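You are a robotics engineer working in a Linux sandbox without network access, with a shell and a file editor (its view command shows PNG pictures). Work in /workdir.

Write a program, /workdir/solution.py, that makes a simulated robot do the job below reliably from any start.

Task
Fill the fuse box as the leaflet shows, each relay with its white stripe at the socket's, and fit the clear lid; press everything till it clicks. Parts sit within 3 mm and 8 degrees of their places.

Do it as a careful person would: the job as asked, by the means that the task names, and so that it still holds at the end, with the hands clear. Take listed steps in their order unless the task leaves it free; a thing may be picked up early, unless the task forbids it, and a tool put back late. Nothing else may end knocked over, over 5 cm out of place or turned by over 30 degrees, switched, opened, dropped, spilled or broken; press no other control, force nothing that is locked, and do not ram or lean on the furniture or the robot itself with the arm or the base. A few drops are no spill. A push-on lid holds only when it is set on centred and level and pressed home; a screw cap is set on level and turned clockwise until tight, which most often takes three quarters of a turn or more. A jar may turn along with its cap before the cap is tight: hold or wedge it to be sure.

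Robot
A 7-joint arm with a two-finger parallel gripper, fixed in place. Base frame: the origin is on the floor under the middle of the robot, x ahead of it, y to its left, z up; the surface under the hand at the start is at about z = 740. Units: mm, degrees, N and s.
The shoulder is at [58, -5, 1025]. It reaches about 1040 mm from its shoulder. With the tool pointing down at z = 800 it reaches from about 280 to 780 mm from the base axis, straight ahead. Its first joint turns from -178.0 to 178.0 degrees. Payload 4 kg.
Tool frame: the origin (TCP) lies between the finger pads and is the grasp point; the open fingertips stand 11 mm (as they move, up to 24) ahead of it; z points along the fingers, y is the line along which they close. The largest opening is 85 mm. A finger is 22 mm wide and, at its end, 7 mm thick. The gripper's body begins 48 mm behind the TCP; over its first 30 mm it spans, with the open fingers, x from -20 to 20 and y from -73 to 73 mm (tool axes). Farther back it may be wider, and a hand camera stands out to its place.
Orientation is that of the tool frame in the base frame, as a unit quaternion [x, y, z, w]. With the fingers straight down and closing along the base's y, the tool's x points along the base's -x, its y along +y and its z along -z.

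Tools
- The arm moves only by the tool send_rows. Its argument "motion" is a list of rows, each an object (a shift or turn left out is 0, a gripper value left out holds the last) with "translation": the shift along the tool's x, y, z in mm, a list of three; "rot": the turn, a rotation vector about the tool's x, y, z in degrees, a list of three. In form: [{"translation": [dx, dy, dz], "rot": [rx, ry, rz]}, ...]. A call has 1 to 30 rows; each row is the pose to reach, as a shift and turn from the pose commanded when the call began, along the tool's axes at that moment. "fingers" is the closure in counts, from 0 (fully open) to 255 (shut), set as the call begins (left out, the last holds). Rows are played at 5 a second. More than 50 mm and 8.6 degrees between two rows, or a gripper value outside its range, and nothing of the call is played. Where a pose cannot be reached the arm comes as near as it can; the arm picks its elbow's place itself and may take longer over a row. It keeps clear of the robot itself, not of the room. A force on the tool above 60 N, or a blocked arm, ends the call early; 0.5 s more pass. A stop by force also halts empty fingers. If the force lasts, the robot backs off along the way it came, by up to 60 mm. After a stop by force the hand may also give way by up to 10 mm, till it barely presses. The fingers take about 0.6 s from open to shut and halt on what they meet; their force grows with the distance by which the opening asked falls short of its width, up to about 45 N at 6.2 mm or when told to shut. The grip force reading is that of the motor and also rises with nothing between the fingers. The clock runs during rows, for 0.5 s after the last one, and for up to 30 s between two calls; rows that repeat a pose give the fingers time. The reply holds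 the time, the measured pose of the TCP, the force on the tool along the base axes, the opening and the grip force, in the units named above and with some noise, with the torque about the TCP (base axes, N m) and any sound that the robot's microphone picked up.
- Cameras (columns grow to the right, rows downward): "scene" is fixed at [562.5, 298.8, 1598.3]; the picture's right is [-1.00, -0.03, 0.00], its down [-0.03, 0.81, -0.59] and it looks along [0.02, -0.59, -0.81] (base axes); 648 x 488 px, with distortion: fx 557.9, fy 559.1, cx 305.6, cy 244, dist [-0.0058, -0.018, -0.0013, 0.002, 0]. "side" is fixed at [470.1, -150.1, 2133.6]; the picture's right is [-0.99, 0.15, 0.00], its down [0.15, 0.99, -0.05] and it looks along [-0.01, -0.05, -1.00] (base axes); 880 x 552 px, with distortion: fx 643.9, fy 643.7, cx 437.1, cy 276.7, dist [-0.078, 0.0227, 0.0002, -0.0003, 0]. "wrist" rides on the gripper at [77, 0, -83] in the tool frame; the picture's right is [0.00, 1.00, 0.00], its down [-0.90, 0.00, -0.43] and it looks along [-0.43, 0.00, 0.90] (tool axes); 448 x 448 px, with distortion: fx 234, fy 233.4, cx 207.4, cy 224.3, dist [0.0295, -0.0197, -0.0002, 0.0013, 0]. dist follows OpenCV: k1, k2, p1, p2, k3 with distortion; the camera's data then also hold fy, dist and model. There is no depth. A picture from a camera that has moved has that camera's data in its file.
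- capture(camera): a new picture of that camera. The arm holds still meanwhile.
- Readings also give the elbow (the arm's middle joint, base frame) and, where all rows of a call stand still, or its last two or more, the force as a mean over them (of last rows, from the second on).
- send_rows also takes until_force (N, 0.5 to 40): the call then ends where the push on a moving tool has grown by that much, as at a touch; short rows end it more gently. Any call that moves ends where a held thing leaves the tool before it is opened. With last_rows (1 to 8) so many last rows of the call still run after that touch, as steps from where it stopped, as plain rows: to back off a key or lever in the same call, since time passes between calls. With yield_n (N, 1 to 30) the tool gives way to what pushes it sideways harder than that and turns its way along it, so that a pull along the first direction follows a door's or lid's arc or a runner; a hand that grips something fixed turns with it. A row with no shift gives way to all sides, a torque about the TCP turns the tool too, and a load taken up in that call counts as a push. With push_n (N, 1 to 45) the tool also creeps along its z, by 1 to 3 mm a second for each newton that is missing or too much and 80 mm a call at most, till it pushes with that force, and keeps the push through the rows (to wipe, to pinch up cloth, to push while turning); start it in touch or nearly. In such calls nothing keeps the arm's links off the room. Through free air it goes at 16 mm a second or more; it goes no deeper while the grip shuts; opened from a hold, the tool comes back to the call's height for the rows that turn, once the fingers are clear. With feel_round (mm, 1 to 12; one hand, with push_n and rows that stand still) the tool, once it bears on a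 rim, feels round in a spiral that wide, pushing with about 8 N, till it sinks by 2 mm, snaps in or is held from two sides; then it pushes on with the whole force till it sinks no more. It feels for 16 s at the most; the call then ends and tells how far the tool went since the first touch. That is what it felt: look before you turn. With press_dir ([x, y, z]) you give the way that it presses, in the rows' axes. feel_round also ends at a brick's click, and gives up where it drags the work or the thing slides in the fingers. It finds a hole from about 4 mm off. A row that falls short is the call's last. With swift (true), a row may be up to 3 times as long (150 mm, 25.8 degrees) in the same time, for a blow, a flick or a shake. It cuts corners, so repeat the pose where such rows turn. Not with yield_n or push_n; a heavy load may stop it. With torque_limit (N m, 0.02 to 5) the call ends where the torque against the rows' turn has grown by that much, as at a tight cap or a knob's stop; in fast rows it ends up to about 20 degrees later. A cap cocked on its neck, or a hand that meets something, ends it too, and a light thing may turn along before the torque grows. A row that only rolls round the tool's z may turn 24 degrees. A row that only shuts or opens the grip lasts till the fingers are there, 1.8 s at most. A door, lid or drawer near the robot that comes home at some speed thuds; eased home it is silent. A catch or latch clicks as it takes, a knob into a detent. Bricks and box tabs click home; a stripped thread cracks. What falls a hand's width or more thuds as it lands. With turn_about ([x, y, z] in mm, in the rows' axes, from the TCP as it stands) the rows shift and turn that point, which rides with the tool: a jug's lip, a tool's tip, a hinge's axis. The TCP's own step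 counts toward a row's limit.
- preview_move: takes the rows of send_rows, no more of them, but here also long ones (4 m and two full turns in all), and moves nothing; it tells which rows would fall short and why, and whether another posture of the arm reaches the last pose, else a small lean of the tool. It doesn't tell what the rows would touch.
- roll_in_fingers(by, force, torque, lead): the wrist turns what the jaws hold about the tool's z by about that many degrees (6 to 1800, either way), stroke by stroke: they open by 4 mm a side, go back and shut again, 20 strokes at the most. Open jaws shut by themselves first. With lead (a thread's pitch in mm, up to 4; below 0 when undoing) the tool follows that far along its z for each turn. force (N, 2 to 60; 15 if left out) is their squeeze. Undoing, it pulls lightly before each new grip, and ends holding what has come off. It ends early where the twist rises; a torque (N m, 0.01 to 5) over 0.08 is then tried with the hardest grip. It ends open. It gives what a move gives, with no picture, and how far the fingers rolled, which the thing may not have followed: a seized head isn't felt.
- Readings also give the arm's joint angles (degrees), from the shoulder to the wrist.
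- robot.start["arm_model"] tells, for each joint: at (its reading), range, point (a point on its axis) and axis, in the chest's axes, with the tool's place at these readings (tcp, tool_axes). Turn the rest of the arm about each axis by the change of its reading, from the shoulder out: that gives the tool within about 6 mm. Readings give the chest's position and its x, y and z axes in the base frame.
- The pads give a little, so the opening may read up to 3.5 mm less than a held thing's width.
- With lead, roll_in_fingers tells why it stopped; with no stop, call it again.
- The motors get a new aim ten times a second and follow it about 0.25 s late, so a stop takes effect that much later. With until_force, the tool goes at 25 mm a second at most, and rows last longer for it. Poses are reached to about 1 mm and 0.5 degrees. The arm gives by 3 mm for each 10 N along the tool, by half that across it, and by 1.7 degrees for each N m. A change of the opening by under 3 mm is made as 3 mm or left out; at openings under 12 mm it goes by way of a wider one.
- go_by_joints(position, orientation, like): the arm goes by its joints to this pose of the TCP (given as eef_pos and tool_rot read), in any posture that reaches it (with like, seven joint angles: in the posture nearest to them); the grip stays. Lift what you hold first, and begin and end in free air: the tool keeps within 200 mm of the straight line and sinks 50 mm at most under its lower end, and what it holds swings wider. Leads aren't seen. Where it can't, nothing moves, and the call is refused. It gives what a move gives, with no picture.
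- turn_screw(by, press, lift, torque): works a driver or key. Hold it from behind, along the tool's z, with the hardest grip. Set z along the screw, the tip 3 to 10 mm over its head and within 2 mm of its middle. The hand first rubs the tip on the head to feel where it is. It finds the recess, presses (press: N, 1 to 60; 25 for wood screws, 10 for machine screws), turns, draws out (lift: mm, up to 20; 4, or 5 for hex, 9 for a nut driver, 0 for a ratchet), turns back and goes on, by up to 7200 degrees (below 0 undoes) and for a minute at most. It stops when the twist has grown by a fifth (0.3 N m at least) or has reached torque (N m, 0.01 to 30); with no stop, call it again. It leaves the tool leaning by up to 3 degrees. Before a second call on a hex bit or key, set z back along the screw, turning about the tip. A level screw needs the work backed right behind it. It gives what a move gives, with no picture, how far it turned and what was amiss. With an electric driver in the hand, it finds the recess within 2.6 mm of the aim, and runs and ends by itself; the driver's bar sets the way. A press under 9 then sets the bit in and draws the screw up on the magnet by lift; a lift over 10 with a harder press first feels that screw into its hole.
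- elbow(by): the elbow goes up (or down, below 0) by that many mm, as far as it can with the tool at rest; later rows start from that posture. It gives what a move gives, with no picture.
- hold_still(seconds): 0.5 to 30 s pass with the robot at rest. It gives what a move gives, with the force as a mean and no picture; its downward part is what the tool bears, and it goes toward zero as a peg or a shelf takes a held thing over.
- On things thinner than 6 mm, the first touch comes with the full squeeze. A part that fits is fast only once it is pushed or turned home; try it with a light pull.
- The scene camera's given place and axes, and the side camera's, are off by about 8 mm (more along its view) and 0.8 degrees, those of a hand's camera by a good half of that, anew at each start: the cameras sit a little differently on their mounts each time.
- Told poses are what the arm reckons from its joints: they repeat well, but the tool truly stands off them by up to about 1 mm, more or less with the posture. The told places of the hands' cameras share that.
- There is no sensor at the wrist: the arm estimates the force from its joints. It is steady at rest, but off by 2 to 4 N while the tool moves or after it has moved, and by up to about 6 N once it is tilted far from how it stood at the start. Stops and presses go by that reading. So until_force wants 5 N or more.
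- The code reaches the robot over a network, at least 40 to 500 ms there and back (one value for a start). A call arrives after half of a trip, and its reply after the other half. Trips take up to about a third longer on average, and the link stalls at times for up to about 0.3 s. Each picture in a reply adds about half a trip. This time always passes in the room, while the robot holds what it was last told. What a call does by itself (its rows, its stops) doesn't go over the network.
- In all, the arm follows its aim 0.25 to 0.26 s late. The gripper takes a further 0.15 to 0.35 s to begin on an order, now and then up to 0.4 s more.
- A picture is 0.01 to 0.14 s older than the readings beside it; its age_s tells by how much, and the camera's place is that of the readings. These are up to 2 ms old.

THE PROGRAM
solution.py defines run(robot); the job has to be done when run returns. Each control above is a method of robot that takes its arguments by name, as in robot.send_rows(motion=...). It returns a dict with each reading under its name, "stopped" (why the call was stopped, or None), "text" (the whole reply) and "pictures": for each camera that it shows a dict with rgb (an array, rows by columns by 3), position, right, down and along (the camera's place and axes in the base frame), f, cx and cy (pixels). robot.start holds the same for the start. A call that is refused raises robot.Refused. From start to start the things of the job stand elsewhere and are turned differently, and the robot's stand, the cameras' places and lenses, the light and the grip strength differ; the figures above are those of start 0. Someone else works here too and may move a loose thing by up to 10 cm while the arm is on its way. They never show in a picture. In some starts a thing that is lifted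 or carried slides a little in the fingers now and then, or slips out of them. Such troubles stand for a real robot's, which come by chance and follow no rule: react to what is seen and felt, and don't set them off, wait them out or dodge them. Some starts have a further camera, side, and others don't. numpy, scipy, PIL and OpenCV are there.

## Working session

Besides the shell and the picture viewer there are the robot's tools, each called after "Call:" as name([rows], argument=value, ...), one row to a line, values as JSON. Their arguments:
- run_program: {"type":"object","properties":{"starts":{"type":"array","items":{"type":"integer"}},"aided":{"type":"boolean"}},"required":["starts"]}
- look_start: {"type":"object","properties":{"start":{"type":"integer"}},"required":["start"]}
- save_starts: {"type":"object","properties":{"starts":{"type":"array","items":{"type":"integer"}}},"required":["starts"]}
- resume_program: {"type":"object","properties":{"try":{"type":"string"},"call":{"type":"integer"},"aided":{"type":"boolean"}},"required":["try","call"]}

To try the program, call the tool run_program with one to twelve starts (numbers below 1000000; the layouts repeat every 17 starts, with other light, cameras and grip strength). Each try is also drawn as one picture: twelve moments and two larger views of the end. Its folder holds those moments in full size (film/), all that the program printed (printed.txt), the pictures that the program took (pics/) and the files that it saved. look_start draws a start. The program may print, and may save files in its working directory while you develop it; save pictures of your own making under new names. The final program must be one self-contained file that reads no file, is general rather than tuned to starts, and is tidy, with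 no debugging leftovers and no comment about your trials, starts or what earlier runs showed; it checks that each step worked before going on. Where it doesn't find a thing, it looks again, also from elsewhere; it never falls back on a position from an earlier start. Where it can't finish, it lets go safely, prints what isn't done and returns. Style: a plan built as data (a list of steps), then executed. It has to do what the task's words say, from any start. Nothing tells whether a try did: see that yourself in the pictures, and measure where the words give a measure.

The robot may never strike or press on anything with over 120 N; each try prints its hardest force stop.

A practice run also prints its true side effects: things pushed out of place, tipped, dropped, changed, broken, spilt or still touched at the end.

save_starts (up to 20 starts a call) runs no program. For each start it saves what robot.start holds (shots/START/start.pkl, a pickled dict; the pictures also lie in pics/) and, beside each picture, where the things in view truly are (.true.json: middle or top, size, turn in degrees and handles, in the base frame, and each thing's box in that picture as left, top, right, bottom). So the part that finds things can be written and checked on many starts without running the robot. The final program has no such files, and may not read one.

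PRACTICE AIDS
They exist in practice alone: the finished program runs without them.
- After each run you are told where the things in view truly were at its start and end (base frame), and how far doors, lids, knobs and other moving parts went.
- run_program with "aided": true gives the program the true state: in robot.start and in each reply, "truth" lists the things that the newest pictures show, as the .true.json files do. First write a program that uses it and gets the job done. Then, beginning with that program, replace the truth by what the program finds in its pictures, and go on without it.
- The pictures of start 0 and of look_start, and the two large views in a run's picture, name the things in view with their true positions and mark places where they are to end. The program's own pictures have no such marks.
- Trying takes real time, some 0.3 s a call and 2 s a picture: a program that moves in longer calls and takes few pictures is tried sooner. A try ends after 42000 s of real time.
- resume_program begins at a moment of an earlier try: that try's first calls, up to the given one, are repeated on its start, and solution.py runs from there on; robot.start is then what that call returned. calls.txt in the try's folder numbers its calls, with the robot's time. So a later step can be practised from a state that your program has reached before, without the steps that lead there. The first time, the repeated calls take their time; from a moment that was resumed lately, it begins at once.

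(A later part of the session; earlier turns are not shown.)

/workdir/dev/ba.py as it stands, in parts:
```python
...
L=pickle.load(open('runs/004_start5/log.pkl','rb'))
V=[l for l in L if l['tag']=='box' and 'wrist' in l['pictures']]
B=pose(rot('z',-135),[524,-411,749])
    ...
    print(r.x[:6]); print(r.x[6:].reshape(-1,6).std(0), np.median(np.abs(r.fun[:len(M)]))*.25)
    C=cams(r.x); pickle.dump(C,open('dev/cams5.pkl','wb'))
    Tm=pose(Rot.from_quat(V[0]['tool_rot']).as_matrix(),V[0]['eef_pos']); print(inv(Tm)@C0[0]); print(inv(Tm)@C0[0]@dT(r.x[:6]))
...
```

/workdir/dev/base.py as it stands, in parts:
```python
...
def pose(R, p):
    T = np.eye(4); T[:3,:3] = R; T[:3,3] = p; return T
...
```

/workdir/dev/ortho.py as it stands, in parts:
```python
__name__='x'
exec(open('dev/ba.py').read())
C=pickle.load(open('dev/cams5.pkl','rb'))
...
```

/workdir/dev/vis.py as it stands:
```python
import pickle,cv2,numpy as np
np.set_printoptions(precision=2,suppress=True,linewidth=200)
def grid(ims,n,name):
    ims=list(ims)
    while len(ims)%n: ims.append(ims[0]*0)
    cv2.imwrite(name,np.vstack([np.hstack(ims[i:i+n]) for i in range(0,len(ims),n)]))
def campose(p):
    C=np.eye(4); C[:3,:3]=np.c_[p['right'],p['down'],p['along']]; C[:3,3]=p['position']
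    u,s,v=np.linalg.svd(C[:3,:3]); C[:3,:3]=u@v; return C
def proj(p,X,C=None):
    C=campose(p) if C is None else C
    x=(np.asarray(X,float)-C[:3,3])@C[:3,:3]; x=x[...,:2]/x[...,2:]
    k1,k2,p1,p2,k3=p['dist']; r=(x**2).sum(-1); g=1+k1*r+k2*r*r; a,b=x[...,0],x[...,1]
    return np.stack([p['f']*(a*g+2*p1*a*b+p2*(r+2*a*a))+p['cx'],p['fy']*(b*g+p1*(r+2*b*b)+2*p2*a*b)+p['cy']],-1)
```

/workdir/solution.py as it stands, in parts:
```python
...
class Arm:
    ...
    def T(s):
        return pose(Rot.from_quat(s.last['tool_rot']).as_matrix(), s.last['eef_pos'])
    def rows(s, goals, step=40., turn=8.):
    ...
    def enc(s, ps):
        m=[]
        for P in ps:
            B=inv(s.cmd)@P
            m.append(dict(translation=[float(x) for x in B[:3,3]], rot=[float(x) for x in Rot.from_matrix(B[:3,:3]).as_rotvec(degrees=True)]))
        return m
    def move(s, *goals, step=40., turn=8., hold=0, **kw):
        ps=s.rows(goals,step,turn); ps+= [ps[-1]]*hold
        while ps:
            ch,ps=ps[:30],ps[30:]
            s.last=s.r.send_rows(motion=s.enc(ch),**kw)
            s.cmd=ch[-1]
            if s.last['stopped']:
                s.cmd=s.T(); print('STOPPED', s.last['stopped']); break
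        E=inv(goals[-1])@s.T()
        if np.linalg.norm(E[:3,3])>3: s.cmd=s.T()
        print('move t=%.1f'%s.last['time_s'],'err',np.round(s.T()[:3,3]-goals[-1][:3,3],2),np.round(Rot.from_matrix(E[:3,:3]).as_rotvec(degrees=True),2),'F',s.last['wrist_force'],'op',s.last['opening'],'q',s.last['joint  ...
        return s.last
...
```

View /workdir/v/o45.png

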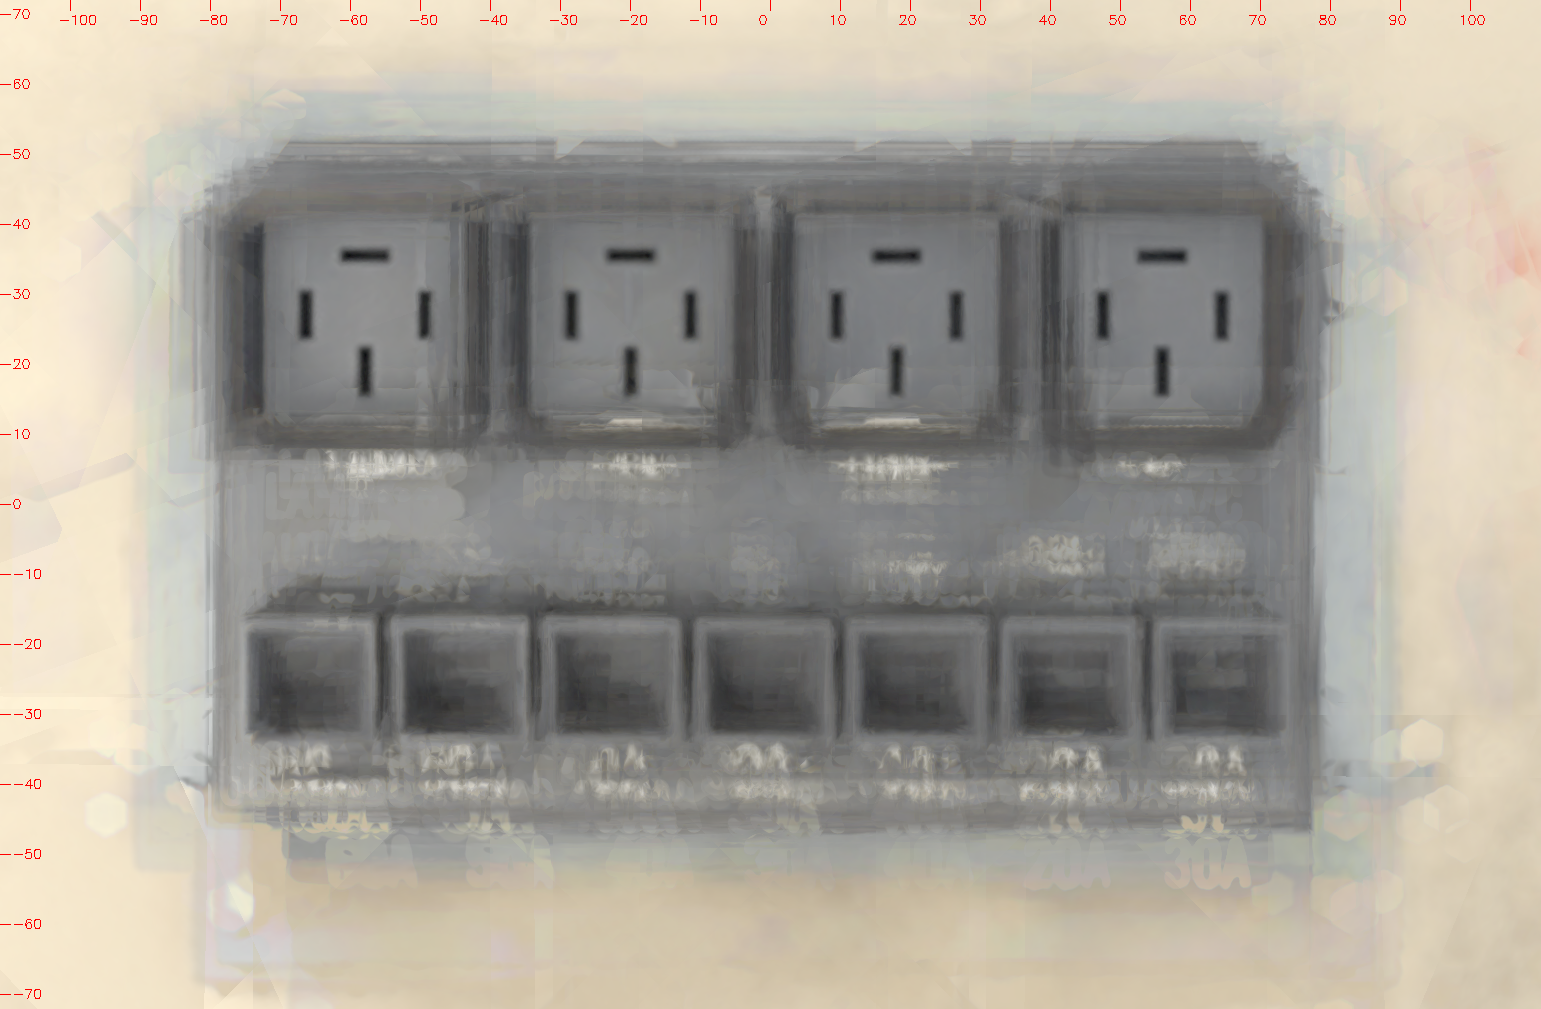

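View /workdir/v/o57.png

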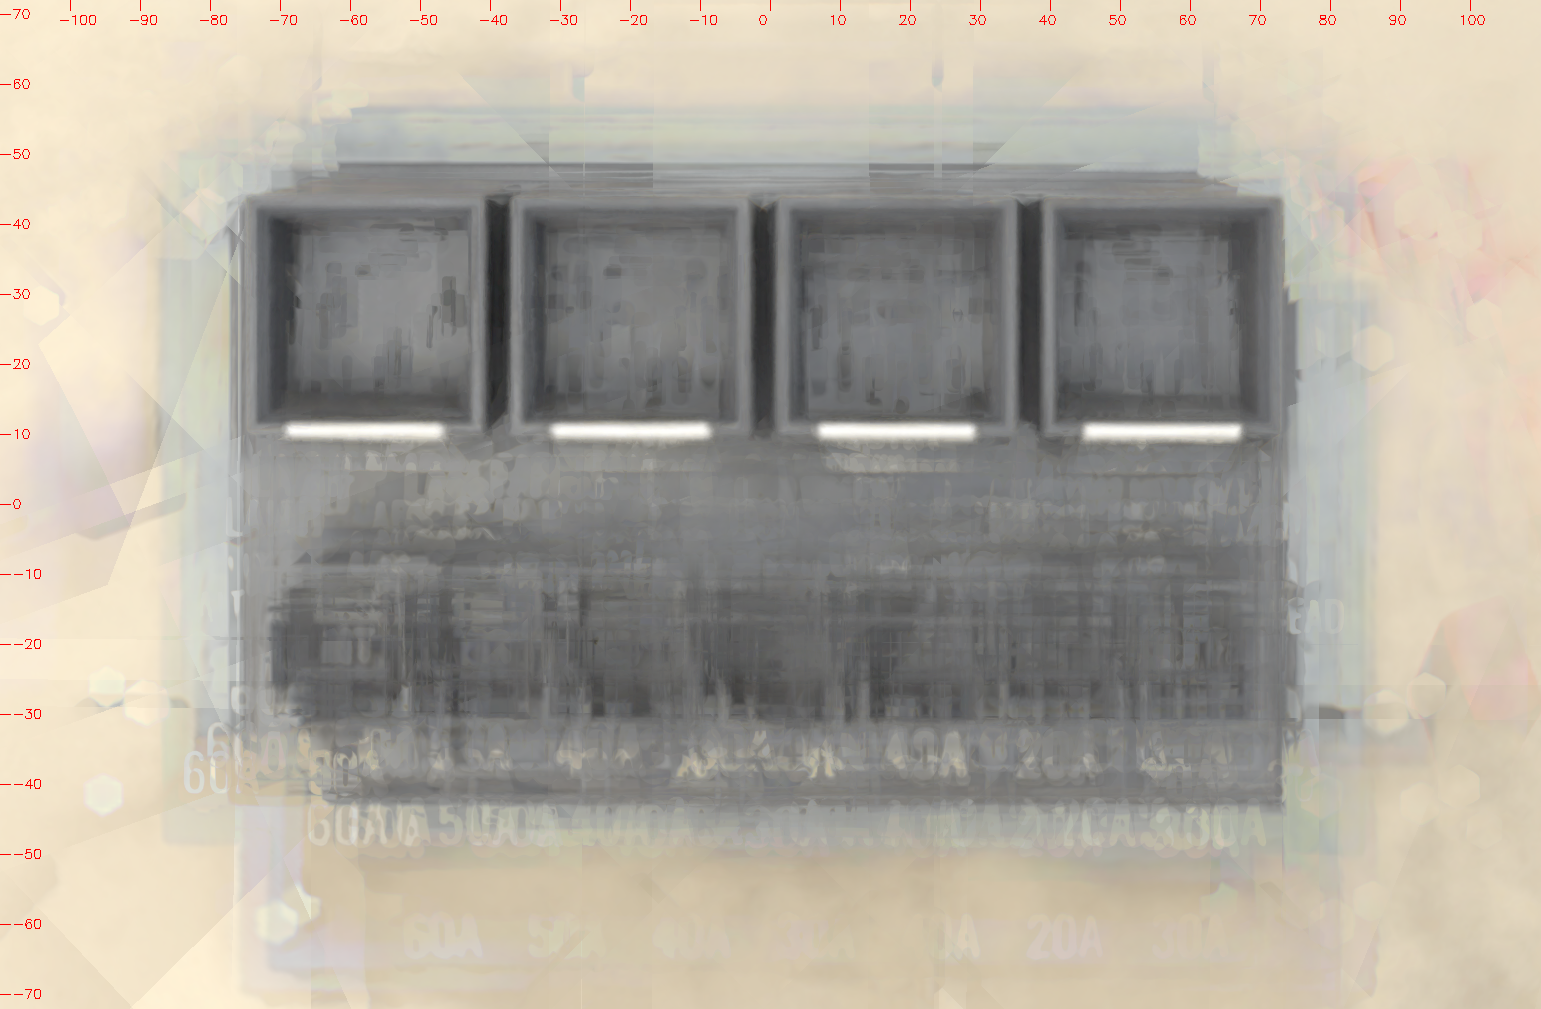

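```bash
cd /workdir; cat > dev/ortho2.py <<'EOF'
__name__='x'
exec(open('dev/ba.py').read())
C=pickle.load(open('dev/cams5.pkl','rb'))
B2=B@pose(np.eye(3),[-1,1,1])
# edge score in a vertical section: mean over views of the gradient across lines along the other axis
def section(axis,rng,zr,span,s=6):
    a=np.arange(rng[0]*s,rng[1]*s+1)/s; z=np.arange(zr[1]*s,zr[0]*s-1,-1)/s
    A,Z=np.meshgrid(a,z); out=[]
    for l,c in zip(V,C):
        p=l['pictures']['wrist']; g=np.log(cv2.cvtColor(p['rgb'],cv2.COLOR_RGB2GRAY).astype(np.float32)+15); acc=0; ok=1
        for t in span:
            P=np.stack([A,A*0+t,Z] if axis==0 else [A*0+t,A,Z],-1)@B2[:3,:3].T+B2[:3,3]
            u=proj(p,P,c).astype(np.float32); acc=acc+cv2.remap(g,u[...,0],u[...,1],cv2.INTER_CUBIC); ok=ok*((u[...,0]>2)&(u[...,0]<445)&(u[...,1]>2)&(u[...,1]<262))
        acc=acc/len(span); acc[ok==0]=np.nan
        out.append(np.gradient(acc,axis=1))
    out=np.array(out); m=np.nan_to_num(np.nanmean(np.clip(out,-.03,.03),0)); m=np.clip(128+m*5500,0,255).astype(np.uint8); m=cv2.cvtColor(m,8)
    for x in range(-110,111,10):
        X=(x-rng[0])*s; cv2.line(m,(X,0),(X,8),(0,0,255)); cv2.putText(m,str(x),(X-10,22),0,.45,(0,0,255))
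        for y in range(0,70,10): cv2.circle(m,(X,(zr[1]-y)*s),1,(0,0,255),-1)
    for y in range(0,70,10): cv2.putText(m,str(y),(2,(zr[1]-y)*s+4),0,.45,(0,0,255))
    return m
a=section(0,(-110,110),(-6,64),np.arange(-30,-21,2.),8); b=section(1,(-110,110),(-6,64),[-24,-22,-20,20,22,24,-66,66,-63,63],8)
cv2.imwrite('v/a.png',np.vstack([a,b]))
EOF
time python3 dev/ortho2.py 2>/dev/null
```

```text
real	0m32.009s
user	0m32.076s
sys	0m2.012s
```

View /workdir/v/a.png

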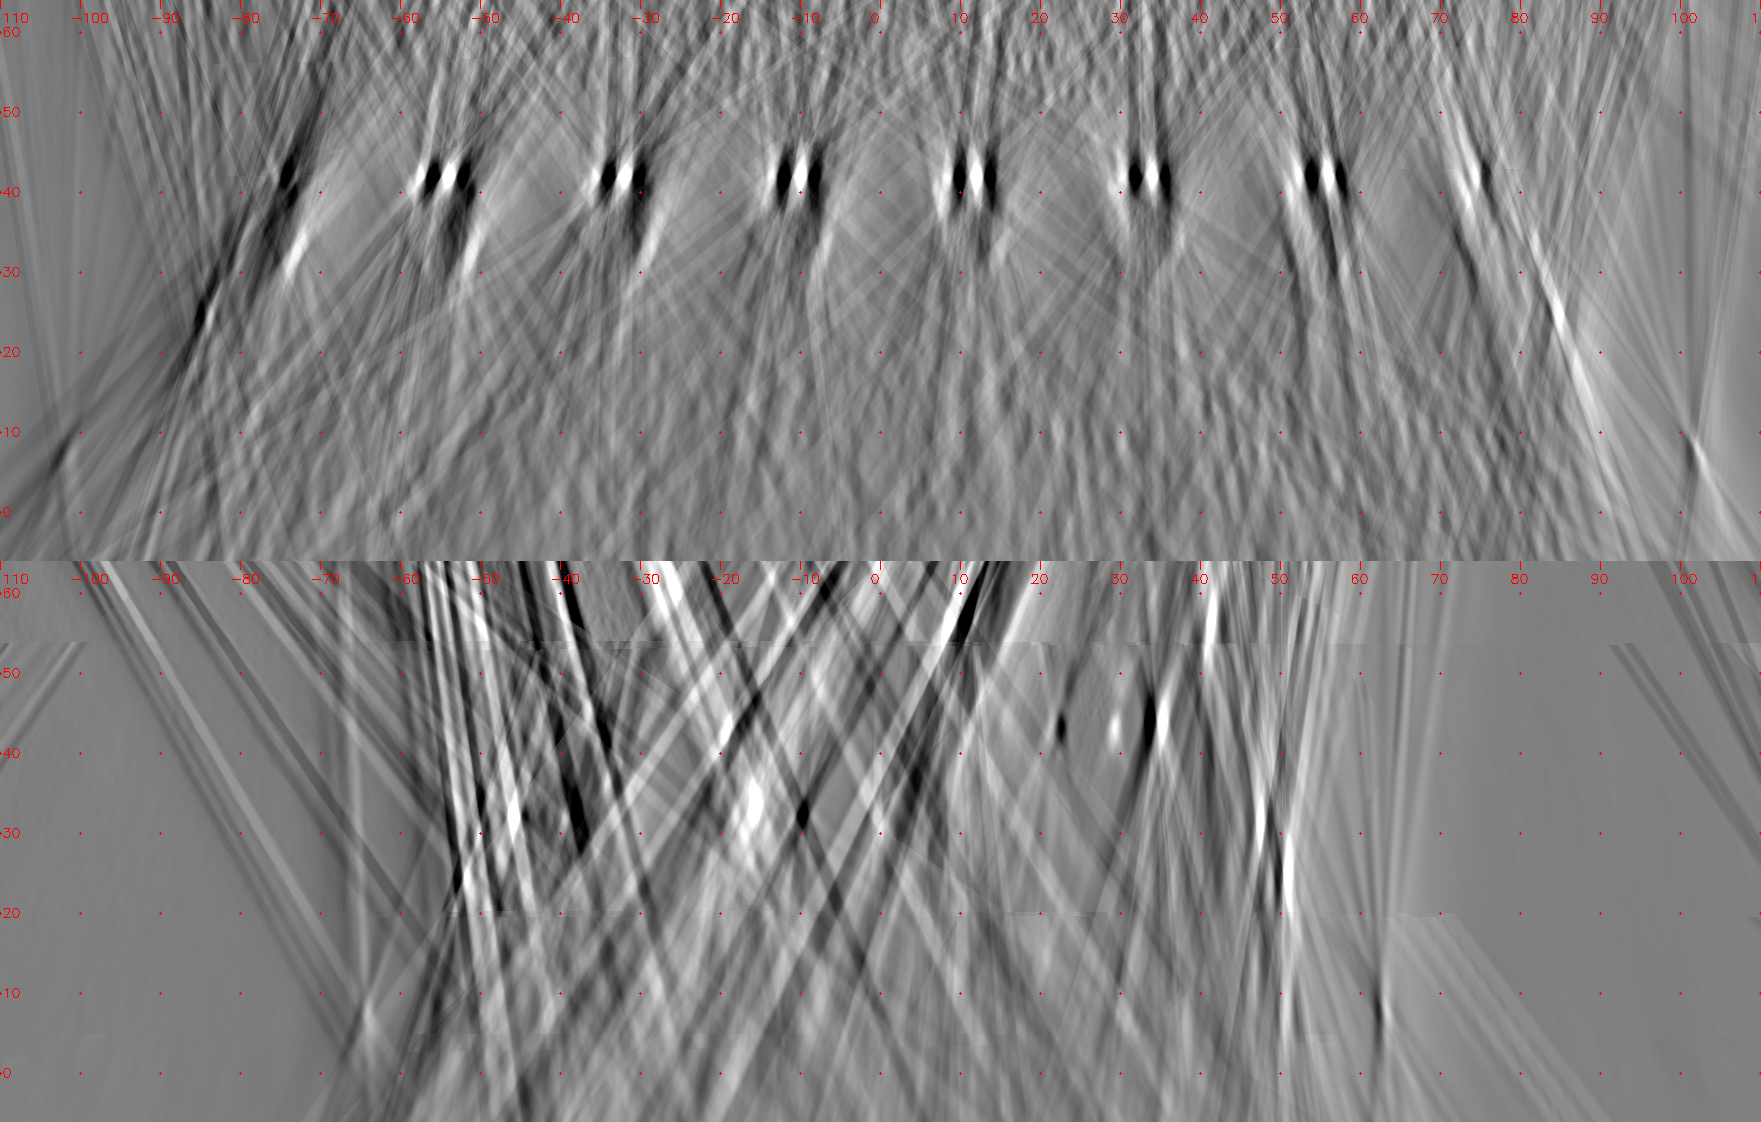

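```bash
mkdir -p /workdir/src; cd /workdir; cat > src/a_geometry.py <<'EOF'
import itertools
import math
from dataclasses import dataclass, field

import cv2
import numpy as np
from scipy.optimize import least_squares
from scipy.spatial.transform import Rotation

# ---------------------------------------------------------------- geometry

X, Y, Z = np.eye(3)
CORNERS = np.array(list(itertools.product((-1.0, 1.0), repeat=3)))


def frame(rotation=None, place=(0, 0, 0)):
    result = np.eye(4)
    if rotation is not None:
        result[:3, :3] = rotation
    result[:3, 3] = place
    return result


def shift(x=0.0, y=0.0, z=0.0):
    return frame(None, (x, y, z))


def turn(axis, degrees):
    return frame(Rotation.from_rotvec(np.asarray(axis, float) * math.radians(degrees)).as_matrix())


def nudge(values):
    """A frame from three shifts (mm) and a rotation vector (degrees)."""
    return frame(Rotation.from_rotvec(values[3:6], degrees=True).as_matrix(), values[:3])


def inverse(pose):
    return frame(pose[:3, :3].T, -pose[:3, :3].T @ pose[:3, 3])


def apply(pose, points):
    return np.asarray(points, float) @ pose[:3, :3].T + pose[:3, 3]


def unit(vectors):
    return vectors / np.maximum(np.linalg.norm(vectors, axis=-1, keepdims=True), 1e-9)


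def rotation_vector(pose):
    return Rotation.from_matrix(pose[:3, :3]).as_rotvec(degrees=True)


def apart(a, b):
    """Distance and angle between two poses."""
    step = inverse(a) @ b
    return np.linalg.norm(step[:3, 3]), np.linalg.norm(rotation_vector(step))


def between(a, b, share):
    step = inverse(a) @ b
    return a @ nudge(np.r_[step[:3, 3], rotation_vector(step)] * share)


def angle(a, b):
    return math.degrees(math.acos(np.clip(unit(a) @ unit(b), -1, 1)))


def heading(vector):
    return math.degrees(math.atan2(vector[1], vector[0]))


class Solids:
    """A set of cuboids, each a frame and three half sizes."""

    def __init__(self, frames=(), halves=()):
        self.frames = np.array(frames, float).reshape(-1, 4, 4)
        self.halves = np.array(halves, float).reshape(-1, 3)

    @classmethod
    def spans(cls, *spans):
        """From rows (x0, x1, y0, y1, z0, z1)."""
        spans = np.array(spans, float).reshape(-1, 3, 2)
        return cls([frame(None, s.mean(1)) for s in spans], np.abs(spans[..., 1] - spans[..., 0]) / 2)

    def __len__(self):
        return len(self.halves)

    def __add__(self, other):
        return Solids(np.concatenate([self.frames, other.frames]), np.concatenate([self.halves, other.halves]))

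    def __getitem__(self, index):
        return Solids(self.frames[index], self.halves[index])

    def at(self, pose):
        return Solids(pose @ self.frames, self.halves)

    def grown(self, margin):
        return Solids(self.frames, self.halves + margin)

    def corners(self):
        local = CORNERS * self.halves[:, None]
        return np.einsum("nij,nkj->nki", self.frames[:, :3, :3], local) + self.frames[:, None, :3, 3]

    def depths(self, eye, rays):
        """How far along each ray (n, 3) from the eye each cuboid is met; inf for a miss."""
        origin = np.einsum("mji,mj->mi", self.frames[:, :3, :3], eye - self.frames[:, :3, 3])
        along = np.einsum("mji,nj->nmi", self.frames[:, :3, :3], rays)
        along = np.where(np.abs(along) < 1e-9, 1e-9, along)
        a, b = (-self.halves - origin) / along, (self.halves - origin) / along
        near, far = np.minimum(a, b).max(-1), np.maximum(a, b).min(-1)
        return np.where((near <= far) & (near > 0), near, np.inf)

    def hide(self, eye, points):
        """Which points these cuboids hide from the eye."""
        if not len(self):
            return np.zeros(len(points), bool)
        return self.depths(eye, points - eye).min(1) < 1

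    def gap(self, other, poses=None, enough=40.0):
        """The least clearance to the other set (below 0: overlap), for each pose of this one."""
        poses = np.eye(4)[None] if poses is None else np.asarray(poses).reshape(-1, 4, 4)
        result = np.full(len(poses), enough)
        if not len(self) or not len(other):
            return result
        mine = poses[:, None] @ self.frames
        offset = np.einsum("oji,phoj->phoi", other.frames[:, :3, :3], mine[:, :, None, :3, 3] - other.frames[:, :3, 3])
        rough = np.linalg.norm(np.maximum(np.abs(offset) - other.halves, 0), axis=-1)
        p, h, o = np.nonzero(rough - np.linalg.norm(self.halves, axis=1)[:, None] < enough)
        if len(p):
            t, a, b = offset[p, h, o], self.halves[h], other.halves[o]
            axes = np.einsum("nji,njk->nki", other.frames[o, :3, :3], mine[p, h, :3, :3])
            crossed = np.cross(axes[:, :, None], np.eye(3)[None, None]).reshape(-1, 9, 3)
            lines = unit(np.concatenate([axes, np.broadcast_to(np.eye(3), axes.shape), crossed], 1))
            gaps = (np.abs(np.einsum("nli,ni->nl", lines, t)) - np.einsum("nli,ni->nl", np.abs(lines), b)
                    - np.einsum("nlk,nk->nl", np.abs(lines @ axes.transpose(0, 2, 1)), a))
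            gaps[np.linalg.norm(lines, axis=-1) < 0.5] = -np.inf
            np.minimum.at(result, p, gaps.max(1))
        return result

EOF
cat > src/c_arm.py <<'EOF'

# ---------------------------------------------------------------- the arm

DOWN = turn(Y, 180)
CAMERA = frame([[0, -0.9028, -0.43], [1, 0, 0], [0, -0.43, 0.9028]], (77, 0, -83))
FULL_OPENING = 85.0
FINGER_HALF_WIDTH = 11.0


class Trouble(Exception):
    """Something did not go as planned; the message says what."""


def tip_depth(opening):
    """How far the fingertips stand ahead of the TCP."""
    return math.sqrt(57.15 ** 2 - (opening / 2 - 5.4) ** 2) - 32.4


def pads(opening, down_to=None):
    """The two finger pads; with down_to, the room that they sweep as they close to that opening."""
    inner = opening if down_to is None else down_to
    tip, half = max(tip_depth(opening), tip_depth(inner)), FINGER_HALF_WIDTH
    return Solids.spans(*[(-half, half, s * inner / 2, s * (opening / 2 + 7), tip - 38, tip) for s in (-1, 1)])


def knuckles(opening):
    tip, side = tip_depth(opening), opening / 2
    return Solids.spans(*[span for s in (-1, 1) for span in (
        (-12, 12, s * (side + 2), s * (side + 15), tip - 38, tip - 18),
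        (-20, 20, s * side, s * (side + 32), tip - 75, tip - 36))])


HAND_BODY = Solids.spans(
    (-23, 23, -75, 75, -115, -46),
    (-41, 41, -41, 41, -145, -62),
    (-62, -35, -23, 23, -138, -82),
    (35, 110, -22, 22, -122, -68),
    (35, 94, -54, 54, -185, -135),
    (-50, 50, -50, 50, -360, -140))


def hand(opening):
    return pads(opening) + knuckles(opening) + HAND_BODY


class Kinematics:
    """The arm as a ball shoulder, an elbow and a ball wrist."""

    SWIVELS = np.arange(-50.0, 51.0, 5.0)

    def __init__(self, start):
        model = start["arm_model"]
        points = np.array(model["point"])
        self.shoulder = np.r_[points[0, :2], points[1, 2]] + start["chest position"]
        self.upper = np.linalg.norm(points[3] - points[1])
        self.fore = np.linalg.norm(points[5] - points[3])
        self.tool = np.linalg.norm(model["tcp"] - points[5])
        self.low, self.high = np.array(model["range"]).T
        self.low[3] = 12.0

    def pose(self, q):
        return (frame(None, self.shoulder) @ turn(Z, q[0]) @ turn(Y, q[1]) @ shift(z=self.upper)
                @ turn(Z, -q[2]) @ turn(Y, q[3]) @ shift(z=self.fore)
                @ turn(Z, -q[4]) @ turn(Y, q[5]) @ turn(Z, 180 - q[6]) @ shift(z=self.tool))

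    def joints(self, poses):
        """Joint angles (pose, swivel of the elbow, joint) and each solution's room to the limits."""
        poses = np.asarray(poses).reshape(-1, 4, 4)
        wrist = poses[:, :3, 3] - self.tool * poses[:, :3, 2] - self.shoulder
        reach = np.linalg.norm(wrist, axis=1, keepdims=True)
        line = wrist / reach
        foot = (self.upper ** 2 - self.fore ** 2 + reach ** 2) / (2 * reach)
        height = np.sqrt(np.maximum(self.upper ** 2 - foot ** 2, 1e-3))
        up = unit(Z - line[:, 2:] * line)
        swivel = np.radians(self.SWIVELS)[:, None]
        out = np.cos(swivel) * up[:, None] + np.sin(swivel) * np.cross(line, up)[:, None]
        elbow = (foot * line)[:, None] + height[:, None] * out
        upper, fore = unit(elbow), unit(wrist[:, None] - elbow)
        hinge = np.cross(out, line[:, None])
        rest = np.stack([np.cross(hinge, fore), hinge, fore], -2) @ (poses[:, None, :3, :3] * (-1, -1, 1))
        q = np.degrees(np.stack([
            np.arctan2(upper[..., 1], upper[..., 0]),
            np.arccos(np.clip(upper[..., 2], -1, 1)),
            -np.arctan2(hinge[..., 2], -np.cross(hinge, upper)[..., 2]),
            np.arccos(np.clip((upper * fore).sum(-1), -1, 1)),
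            -np.arctan2(rest[..., 1, 2], rest[..., 0, 2]),
            np.arccos(np.clip(rest[..., 2, 2], -1, 1)),
            -np.arctan2(rest[..., 2, 1], -rest[..., 2, 0])], -1))
        room = np.minimum(np.minimum(q - self.low, self.high - q).min(-1), q[..., 5] - 5)
        return q, np.where(reach < self.upper + self.fore, room, -90.0)

    def strain(self, poses):
        """Per pose and swivel: 0 for an easy posture, growing towards the limits, inf beyond them."""
        q, room = self.joints(poses)
        cost = (self.SWIVELS / 30) ** 2 + (np.maximum(25 - room, 0) / 10) ** 2
        return q, np.where(room > 4, cost, np.inf)

    def ease(self, *stages):
        """The strain of the best posture that serves all stages; each stage lists one pose per candidate."""
        solved = [self.strain(poses) for poses in stages]
        cost = np.max([c for _, c in solved], 0)
        for (a, _), (b, _) in zip(solved, solved[1:]):
            cost[np.abs(a - b).max(-1) > 70] = np.inf
        return cost.min(1)

    def posture(self, *poses):
        """Joint angles at the first pose from which the following ones are best reached, or None."""
        q, cost = self.strain(poses)
        cost = cost.max(0)
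        if len(poses) > 1:
            cost[np.abs(np.diff(q, axis=0)).max((0, 2)) > 70] = np.inf
        return q[0, cost.argmin()] if np.isfinite(cost.min()) else None


class Arm:
    """Moves and grips, and keeps the newest readings."""

    def __init__(self, robot):
        self.robot = robot
        self.kinematics = Kinematics(robot.start)
        self.state = robot.start
        self.asked_opening = FULL_OPENING

    @property
    def pose(self):
        return frame(Rotation.from_quat(self.state["tool_rot"]).as_matrix(), self.state["eef_pos"])

    @property
    def opening(self):
        return self.state["opening"]

    @property
    def joints(self):
        return np.array(self.state["joint angles"])

    def send(self, steps, **options):
        """Plays steps given in the tool's frame, in one call."""
        motion = [{"translation": step[:3, 3].tolist(), "rot": rotation_vector(step).tolist()} for step in steps]
        try:
            self.state = self.robot.send_rows(motion=motion, **options)
        except self.robot.Refused as refusal:
            raise Trouble(f"a move was refused: {refusal}") from None
        return self.state["stopped"]

    def follow(self, path, step=45.0, swing=8.0, rest=1, **options):
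        """Goes through the poses on straight lines; returns why it was stopped, or None."""
        rows, here = [], self.pose
        for pose in path:
            distance, degrees = apart(here, pose)
            count = max(1, math.ceil(max(distance / step, degrees / swing)))
            rows += [between(here, pose, k / count) for k in range(1, count + 1)]
            here = pose
        rows += [here] * rest
        origin = self.pose
        for first in range(0, len(rows), 30):
            part = rows[first:first + 30]
            stopped = self.send([inverse(origin) @ row for row in part], **options)
            origin = part[-1]
            if stopped:
                return stopped
            if apart(self.pose, origin)[0] > 15:
                return "the arm fell short"
        return None

    def settle(self, goal, within=0.25):
        """Works off what is left of the way to the goal."""
        for _ in range(3):
            distance, degrees = apart(self.pose, goal)
            if distance <= within and degrees <= 2 * within:
                return
            self.follow([goal])

    def grip(self, opening):
        self.asked_opening = float(np.clip(opening, 0, FULL_OPENING))
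        self.send([np.eye(4)] * 2, fingers=round(255 * (1 - self.asked_opening / FULL_OPENING)))

    def take_posture(self, pose, joints):
        try:
            self.state = self.robot.go_by_joints(
                position=pose[:3, 3].tolist(), like=joints.tolist(),
                orientation=Rotation.from_matrix(pose[:3, :3]).as_quat().tolist())
        except self.robot.Refused as refusal:
            return str(refusal)
        return self.state["stopped"]

    def route(self, goal, joints, moving, obstacles, margin):
        """Poses along a way, straight in the joints or by raised points, that keeps the margin; or None."""
        start = self.pose

        def raised(pose, by):
            for inward in (0, 40, 80, 120):
                back = unit((self.kinematics.shoulder - pose[:3, 3]) * (1, 1, 0)) * inward
                higher = frame(None, back + (0, 0, by)) @ pose
                q = self.kinematics.posture(higher)
                if q is not None:
                    return [(higher, q)]
            return []

        def leg(a, b):
            count = max(2, math.ceil(np.abs(b[1] - a[1]).max() / 4), math.ceil(apart(a[0], b[0])[0] / 15))
            ends = [inverse(self.kinematics.pose(q)) @ pose for pose, q in (a, b)]
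            return [self.kinematics.pose(a[1] + (b[1] - a[1]) * s) @ between(*ends, s)
                    for s in np.linspace(0, 1, count + 1)[1:]]

        least = min(margin, *(moving.gap(obstacles, [start, goal]) - 1))
        for first, last in ((0, 0), (50, 0), (0, 50), (50, 50), (110, 50), (50, 110), (110, 110), (180, 180)):
            stops = ([(start, self.joints)] + (raised(start, first) if first else [])
                     + (raised(goal, last) if last else []) + [(goal, joints)])
            path = [pose for a, b in zip(stops, stops[1:]) for pose in leg(a, b)]
            if moving.gap(obstacles, path).min() >= least:
                return path
        return None

    def travel(self, goal, obstacles, load=Solids(), then=(), margin=20.0):
        """Goes to the goal through free air, in a posture that also serves the poses that follow."""
        joints = self.kinematics.posture(goal, *then)
        if joints is None:
            raise Trouble("a pose is out of reach")
        path = self.route(goal, joints, hand(self.opening) + load, obstacles, margin)
        if path is None:
            raise Trouble("there is no free way to a pose")
        rows, here = [], self.pose
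        for pose, after in zip(path, path[1:] + [None]):
            distance, degrees = (np.inf, np.inf) if after is None else apart(here, after)
            if distance > 36 or degrees > 8:
                rows.append(pose)
                here = pose
        stopped = self.follow(rows)
        if stopped and "force" in stopped:
            raise Trouble(stopped)
        if stopped or np.abs(self.joints - joints).max() > 15:
            stopped = self.take_posture(goal, joints) or None
        if stopped:
            raise Trouble(stopped)
        self.settle(goal, 1.5)

EOF
cat > dev/e3.py <<'EOF'
import pickle,time
def run(robot):
    arm=Arm(robot); K=arm.kinematics; log=[]
    th={ (t['name'],tuple(t['centre'])):t for t in robot.start['truth']}
    o=[t for t in th.values() if t['name']=='orange relay'][0]
    B=frame(None,[o['centre'][0],o['centre'][1],749])@turn(Z,o['yaw'])@shift(205,100)
    print(B)
    obst=Solids.spans((-900,900,-450,400,-100,0),(-102,102,-64,64,0,60),(-400,-110,-60,140,0,66),(-240,220,150,400,0,100),(-240,220,200,400,0,200),(-240,220,250,400,0,270),(-900,900,350,500,0,900),(600,900,-900,900,0,900),(-800,-420,-250,100,0,100)).at(B)
    def snap(tag):
        c=robot.capture(camera='wrist'); log.append({**arm.state,**c,'tag':tag})
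        for t in c['truth']: th[(t['name'],tuple(t['centre']))]=t
    def view(p,az,el,dist,yaws,tag,off=(0,)):
        # camera at azimuth az, elevation el from p
        eye=p+dist*np.array([math.cos(math.radians(el))*math.cos(math.radians(az)),math.cos(math.radians(el))*math.sin(math.radians(az)),math.sin(math.radians(el))])
        cands=[]
        out=heading(p-K.shoulder)
        for yaw in range(-150,151,15):
            for tilt in range(-20,51,10):
                for roll in (-30,-15,0,15,30):
                    R=turn(Z,out+yaw+180)@DOWN@turn(Y,tilt)@turn(X,roll); C=R@CAMERA; C[:3,3]=eye
                    d=apply(inverse(C),p)
                    if d[2]>0 and abs(d[0]/d[2])<.5 and -.6<d[1]/d[2]<.02: cands.append(C@inverse(CAMERA))
        cands=np.array(cands); q,c=K.strain(cands); c=c+(np.abs(q-arm.joints).max(-1)/40); c=c.min(1)
        g=hand(85).gap(obst,cands); c[g<22]=np.inf
        if not np.isfinite(c.min()): print('no view',tag); return
        T=cands[c.argmin()]
        try: arm.travel(T,obst)
        except Trouble as e: print('trouble',e); return
        print(tag,'t',arm.state['time_s'],np.round(apart(arm.pose,T),2),arm.joints,np.round(K.posture(T)))
        snap(tag)
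    def at(x,y,z): return apply(B,(x,y,z))
    byaw=o['yaw']
    def fixed(x,y,yaw,tilt,dist,tag):
        C=B@turn(Z,yaw)@DOWN@turn(Y,tilt)@CAMERA; C[:3,3]=at(x,y,30); T=C@shift(z=-dist)@inverse(CAMERA)
        try: arm.travel(T,obst)
        except Trouble as e: print('trouble',tag,e); return
        print(tag,'t',arm.state['time_s'],np.round(apart(arm.pose,T),2),arm.joints,np.round(K.posture(T)))
        snap(tag); return T
    fixed(0,-30,-90,20,300,'box')
    fixed(0,0,-90,30,190,'box')
    fixed(0,-20,180,0,190,'box')
    fixed(0,0,150,0,190,'box')
    fixed(0,0,135,25,190,'box')
    fixed(0,-20,0,0,190,'box')
    fixed(0,0,30,0,190,'box')
    T=fixed(0,0,45,25,190,'box')
    if T is not None:
        for k in range(4):
            print('fine',np.round(arm.pose[:3,3]-T[:3,3],2),np.round(rotation_vector(inverse(T)@arm.pose),2)); arm.follow([T])
    for x,y in ((150,-170),(330,-170),(330,0),(150,0),(-130,-170),(-300,-130),(-260,0)):
        fixed(x,y,-90,25 if x>0 else 35,270,'survey')
    for t in sorted(list(th.values()),key=lambda t:apply(inverse(B),t['centre'])[0]):
        if t['size'][0]>180: continue
        p=np.array(t['centre']); out=heading(p-K.shoulder)
        d=230 if 'lid' in t['name'] else 160
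        for az,el in ((180,62),(70,66),(-70,66)):
            view(p,out+az,el,d,None,t['name']+str(t['centre']))
    pickle.dump((B,list(th.values()),log),open('log.pkl','wb'))
EOF
cat src/a_geometry.py src/c_arm.py dev/e3.py > solution.py; python3 -c "
import pickle
exec(open('solution.py').read())
d=pickle.load(open('shots/1/start.pkl','rb')); K=Kinematics(d); print(K.shoulder,K.upper,K.fore,K.tool)
print(K.pose(d['joint angles']).round(2), d['eef_pos'])
q=K.posture(K.pose(d['joint angles'])); print(q, K.pose(q).round(2))
a=Solids.spans((-1,1,-1,1,-1,1)); print(a.gap(a,[shift(5),shift(5)@turn(Z,45),shift(1),shift(3,3,0)]))
"
```

```text
[  60.1    0.  1024.7] 420.76218936591727 314.49934817102564 309.5009854588512
[[-1.00000e+00 -0.00000e+00 -0.00000e+00  4.61550e+02]
 [-0.00000e+00  1.00000e+00  0.00000e+00 -1.40030e+02]
 [ 0.00000e+00  0.00000e+00 -1.00000e+00  1.03837e+03]
 [ 0.00000e+00  0.00000e+00  0.00000e+00  1.00000e+00]] [470.9, -140.9, 1034.6]
[-6.41957801e-02  1.81363127e+01  2.63800064e+01  8.79000000e+01
 -8.16526364e+00  7.59778860e+01 -1.52627896e+02] [[-1.00000e+00 -0.00000e+00 -0.00000e+00  4.61550e+02]
 [-0.00000e+00  1.00000e+00  0.00000e+00 -1.40030e+02]
 [ 0.00000e+00  0.00000e+00 -1.00000e+00  1.03837e+03]
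 [ 0.00000e+00  0.00000e+00  0.00000e+00  1.00000e+00]]
[ 3.          2.58578644 -1.          1.        ]
```

Call:
run_program(starts=[6,15], aided=true)

```text
start 6: the program crashed; ended at 67 s after 36 calls; force stops 0; side effects: none; picture: runs/005_start6/film.png
truly, at the start (base frame, mm): grey relay middle [711.0, -153.0, 767.0], turned -135.0 degrees; blue relay middle [507.0, -216.0, 758.0], turned 121.0 degrees; grey relay middle [792.0, -164.0, 763.0], turned -164.0 degrees; orange relay middle [669.0, -195.0, 767.0], turned -135.0 degrees; yellow fuse middle [317.0, -368.0, 746.0], turned -130.0 degrees; red fuse middle [529.0, -546.0, 755.0], turned -63.0 degrees; green fuse middle [300.0, -645.0, 747.0], turned 115.0 degrees; pink fuse middle [443.0, -446.0, 755.0], turned 168.0 degrees; green fuse middle [395.0, -493.0, 755.0], turned 104.0 degrees; blue fuse middle [298.0, -528.0, 755.0], turned -102.0 degrees; pink fuse middle [411.0, -571.0, 755.0], turned 171.0 degrees; clear lid middle [763.0, -293.0, 781.0], turned 126.0 degrees
truly, at the end (base frame, mm): grey relay middle [711.0, -153.0, 767.0], turned -135.0 degrees; blue relay middle [507.0, -216.0, 758.0], turned 121.0 degrees; grey relay middle [792.0, -164.0, 763.0], turned -164.0 degrees; orange relay middle [669.0, -195.0, 767.0], turned -135.0 degrees; yellow fuse middle [317.0, -368.0, 746.0], turned -130.0 degrees; red fuse middle [529.0, -546.0, 755.0], turned -63.0 degrees; green fuse middle [300.0, -645.0, 747.0], turned 115.0 degrees; pink fuse middle [443.0, -446.0, 755.0], turned 168.0 degrees; green fuse middle [395.0, -493.0, 755.0], turned 104.0 degrees; blue fuse middle [298.0, -528.0, 755.0], turned -102.0 degrees; pink fuse middle [411.0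, -571.0, 755.0], turned 171.0 degrees; clear lid middle [763.0, -293.0, 781.0], turned 126.0 degrees; engine fuse box middle [595.0, -411.0, 777.0], turned -135.0 degrees; red t-shirt middle [969.0, -8.0, 793.0], its own corners (two of the hem, then the upper outer ends) [[1017.0, -94.0, 742.0], [995.0, -47.0, 741.0], [1096.0, -20.0, 753.0], [1058.0, -29.0, 744.0]], the middle of its top edge [949.0, 8.0, 833.0], 11% lying open; fuse box board middle [584.0, -400.0, 744.0], turned -135.0 degrees; fuse box leaflet middle [791.0, -569.0, 873.0], turned -137.0 degrees
[[-7.07106781e-01  7.07106781e-01  0.00000000e+00  5.94753788e+02]
 [-7.07106781e-01 -7.07106781e-01  0.00000000e+00 -4.10667568e+02]
 [ 0.00000000e+00  0.00000000e+00  1.00000000e+00  7.49000000e+02]
 [ 0.00000000e+00  0.00000000e+00  0.00000000e+00  1.00000000e+00]]
box t 9.2 [0.76 0.28] [-37.5  33.5  -3.6  77.2   7.2  50.  -13.8] [-35.  33.  -0.  78.   4.  49. -12.]
box t 14.2 [0.42 0.18] [-51.5  42.3 -26.8  96.5  61.2  25.4 -61.5] [-53.  42. -30.  97.  64.  27. -64.]
box t 20.1 [0.83 0.27] [-37.4  56.2   0.7  48.8  -0.4  74.9 -97.2] [-38.  56.  -0.  49.  -0.  75. -97.]
box t 21.9 [1.17 0.31] [ -36.    59.7    7.    41.3   -6.3   79.4 -124.1] [ -38.   60.    0.   42.   -0.   79. -127.]
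trouble box a pose is out of reach
box t 36.0 [0.38 0.26] [-37.1  56.5  -0.3  48.2   0.5  75.2  81.8] [-37.  57.  -0.  48.   0.  75.  82.]
box t 37.8 [0.41 0.28] [-39.2  60.3  -6.3  40.3   5.4  79.8 110. ] [-37.  60.  -0.  41.   0.  79. 112.]
trouble box a pose is out of reach
survey t 44.1 [0.4  0.18] [-30.5  15.6  30.9 118.1 -31.   27.   39. ] [-30.  17.  32. 117. -33.  27.  40.]
survey t 48.6 [0.47 0.42] [-80.9  23.    0.  104.  -25.1  35.3  54.4] [-81.  23.   0. 104. -26.  35.  55.]
survey t 51.7 [1.44 0.26] [-67.9  40.1   5.5  73.4 -20.3  45.7  37.8] [-71.  40.  -0.  73. -15.  45.  34.]
survey t 54.1 [0.45 0.39] [-45.4  33.8  10.8  85.7 -15.3  36.9  18.4] [-52.  34.  -0.  85.  -5.  36.  10.]
survey t 61.2 [0.23 0.4 ] [-14.7  19.1 -11.6 120.   64.9  28.4 -96.1] [-16.  19. -14. 120.  66.  29. -97.]
survey t 65.0 [0.44 0.18] [  7.9  34.3   1.3  91.7  43.7  39.6 -83. ] [  7.  34.   0.  92.  45.  40. -84.]
survey t 67.0 [0.46 0.43] [ -7.5  41.6  -2.3  77.8  38.4  38.2 -64.5] [ -6.  42.  -0.  78.  36.  38. -63.]
Traceback (most recent call last):
  File "solution.py", line 428, in run
    if t['size'][0]>180: continue
       ~^^^^^^^^
KeyError: 'size'

start 15: the program crashed; ended at 63 s after 28 calls; force stops 0; side effects: none; picture: runs/005_start15/film.png
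truly, at the start (base frame, mm): grey relay middle [711.0, -223.0, 767.0], turned -135.0 degrees; blue relay middle [534.0, -322.0, 763.0], turned 141.0 degrees; grey relay middle [671.0, -146.0, 757.0], turned 135.0 degrees; orange relay middle [669.0, -266.0, 767.0], turned -135.0 degrees; yellow fuse middle [316.0, -515.0, 751.0], turned 78.0 degrees; red fuse middle [454.0, -567.0, 755.0], turned 102.0 degrees; green fuse middle [366.0, -643.0, 755.0], turned -34.0 degrees; pink fuse middle [403.0, -501.0, 755.0], turned 30.0 degrees; green fuse middle [363.0, -506.0, 755.0], turned -77.0 degrees; blue fuse middle [305.0, -556.0, 755.0], turned -31.0 degrees; pink fuse middle [401.0, -607.0, 755.0], turned 42.0 degrees; clear lid middle [803.0, -344.0, 781.0], turned 70.0 degrees
truly, at the end (base frame, mm): grey relay middle [711.0, -223.0, 767.0], turned -135.0 degrees; blue relay middle [534.0, -322.0, 763.0], turned 141.0 degrees; grey relay middle [671.0, -146.0, 757.0], turned 135.0 degrees; orange relay middle [669.0, -266.0, 767.0], turned -135.0 degrees; yellow fuse middle [316.0, -515.0, 751.0], turned 78.0 degrees; red fuse middle [454.0, -567.0, 755.0], turned 102.0 degrees; green fuse middle [366.0, -643.0, 755.0], turned -34.0 degrees; pink fuse middle [403.0, -501.0, 755.0], turned 30.0 degrees; green fuse middle [363.0, -506.0, 755.0], turned -77.0 degrees; blue fuse middle [305.0, -556.0, 755.0], turned -31.0 degrees; pink fuse middle [401.0, -607.0, 755.0], turned 42.0 degrees; clear lid middle [803.0, -344.0, 781.0], turned 70.0 degrees; engine fuse box middle [595.0, -482.0, 777.0], turned -135.0 degrees; red t-shirt middle [969.0, -79.0, 793.0], its own corners (two of the hem, then the upper outer ends) [[1017.0, -165.0, 742.0], [995.0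, -118.0, 741.0], [1096.0, -91.0, 753.0], [1058.0, -100.0, 744.0]], the middle of its top edge [949.0, -63.0, 833.0], 11% lying open; fuse box board middle [584.0, -471.0, 744.0], turned -135.0 degrees; fuse box leaflet middle [774.0, -668.0, 873.0], turned -135.0 degrees
[[-7.07106781e-01  7.07106781e-01  0.00000000e+00  5.94753788e+02]
 [-7.07106781e-01 -7.07106781e-01  0.00000000e+00 -4.81667568e+02]
 [ 0.00000000e+00  0.00000000e+00  1.00000000e+00  7.49000000e+02]
 [ 0.00000000e+00  0.00000000e+00  0.00000000e+00  1.00000000e+00]]
box t 8.8 [0.81 0.25] [-41.2  39.3   0.4  66.5   1.   54.4  -3.9] [-41.  39.   0.  67.   2.  54.  -5.]
box t 14.9 [0.48 0.17] [-56.8  46.7 -27.4  86.8  51.   27.3 -44.2] [-57.  46. -28.  88.  51.  27. -45.]
box t 22.9 [0.82 0.29] [-42.3  66.5   0.5  26.2  -0.5  87.4 -92.4] [-42.  66.  -0.  27.  -0.  87. -93.]
trouble box a pose is out of reach
trouble box a pose is out of reach
box t 31.2 [0.48 0.14] [-42.1  66.7  -1.9  25.9   1.7  87.4  86.1] [-42.  67.  -0.  26.   0.  87.  87.]
trouble box a pose is out of reach
trouble box a pose is out of reach
survey t 37.0 [0.73 0.36] [-53.4  21.4  10.7 107.5 -23.5  29.   35.9] [-61.  22.   0. 107. -14.  28.  28.]
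survey t 39.7 [0.31 0.45] [-77.4  31.    7.5  90.5 -28.6  42.4  57.1] [-82.  31.   0.  91. -23.  40.  53.]
survey t 42.6 [0.48 0.32] [-68.2  50.   11.7  54.1 -25.4  56.3  39.4] [-73.  50.  -0.  54. -14.  55.  34.]
survey t 45.6 [0.5 0.1] [-48.9  41.3  14.7  71.8 -21.7  44.9  25.3] [-56.  41.   0.  71.  -7.  43.  16.]
survey t 54.6 [0.74 0.3 ] [-34.4  21.7 -22.2 117.4  68.7  25.9 -88.6] [-36.  21. -26. 118.  70.  27. -91.]
survey t 59.7 [0.41 0.14] [ -0.3  33.7   1.6  92.9  42.6  34.1 -75.3] [ -1.  34.  -0.  93.  44.  35. -77.]
survey t 62.3 [0.99 0.44] [-15.5  43.3  -4.1  74.2  35.6  37.1 -56.1] [-13.  43.   0.  75.  31.  36. -53.]
Traceback (most recent call last):
  File "solution.py", line 428, in run
    if t['size'][0]>180: continue
       ~^^^^^^^^
KeyError: 'size'
```

```bash
cd /workdir; python3 - <<'EOF'
s=open('dev/e3.py').read()
s=s.replace("if t['size'][0]>180: continue","if 'size' not in t or t['size'][0]>180: continue")
a=s.index("    fixed(0,0,-90,30,190,'box')"); b=s.index("    if T is not None:")
s=s[:a]+"""    fixed(0,0,-90,25,190,'box')
    fixed(0,-20,-170,0,190,'box')
    fixed(0,-10,-140,25,190,'box')
    fixed(0,-20,-10,0,190,'box')
    T=fixed(0,-10,-40,25,190,'box')
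"""+s[b:]
open('dev/e3.py','w').write(s)
EOF
cat src/a_geometry.py src/c_arm.py dev/e3.py > solution.py
```

```text
(no output)
```

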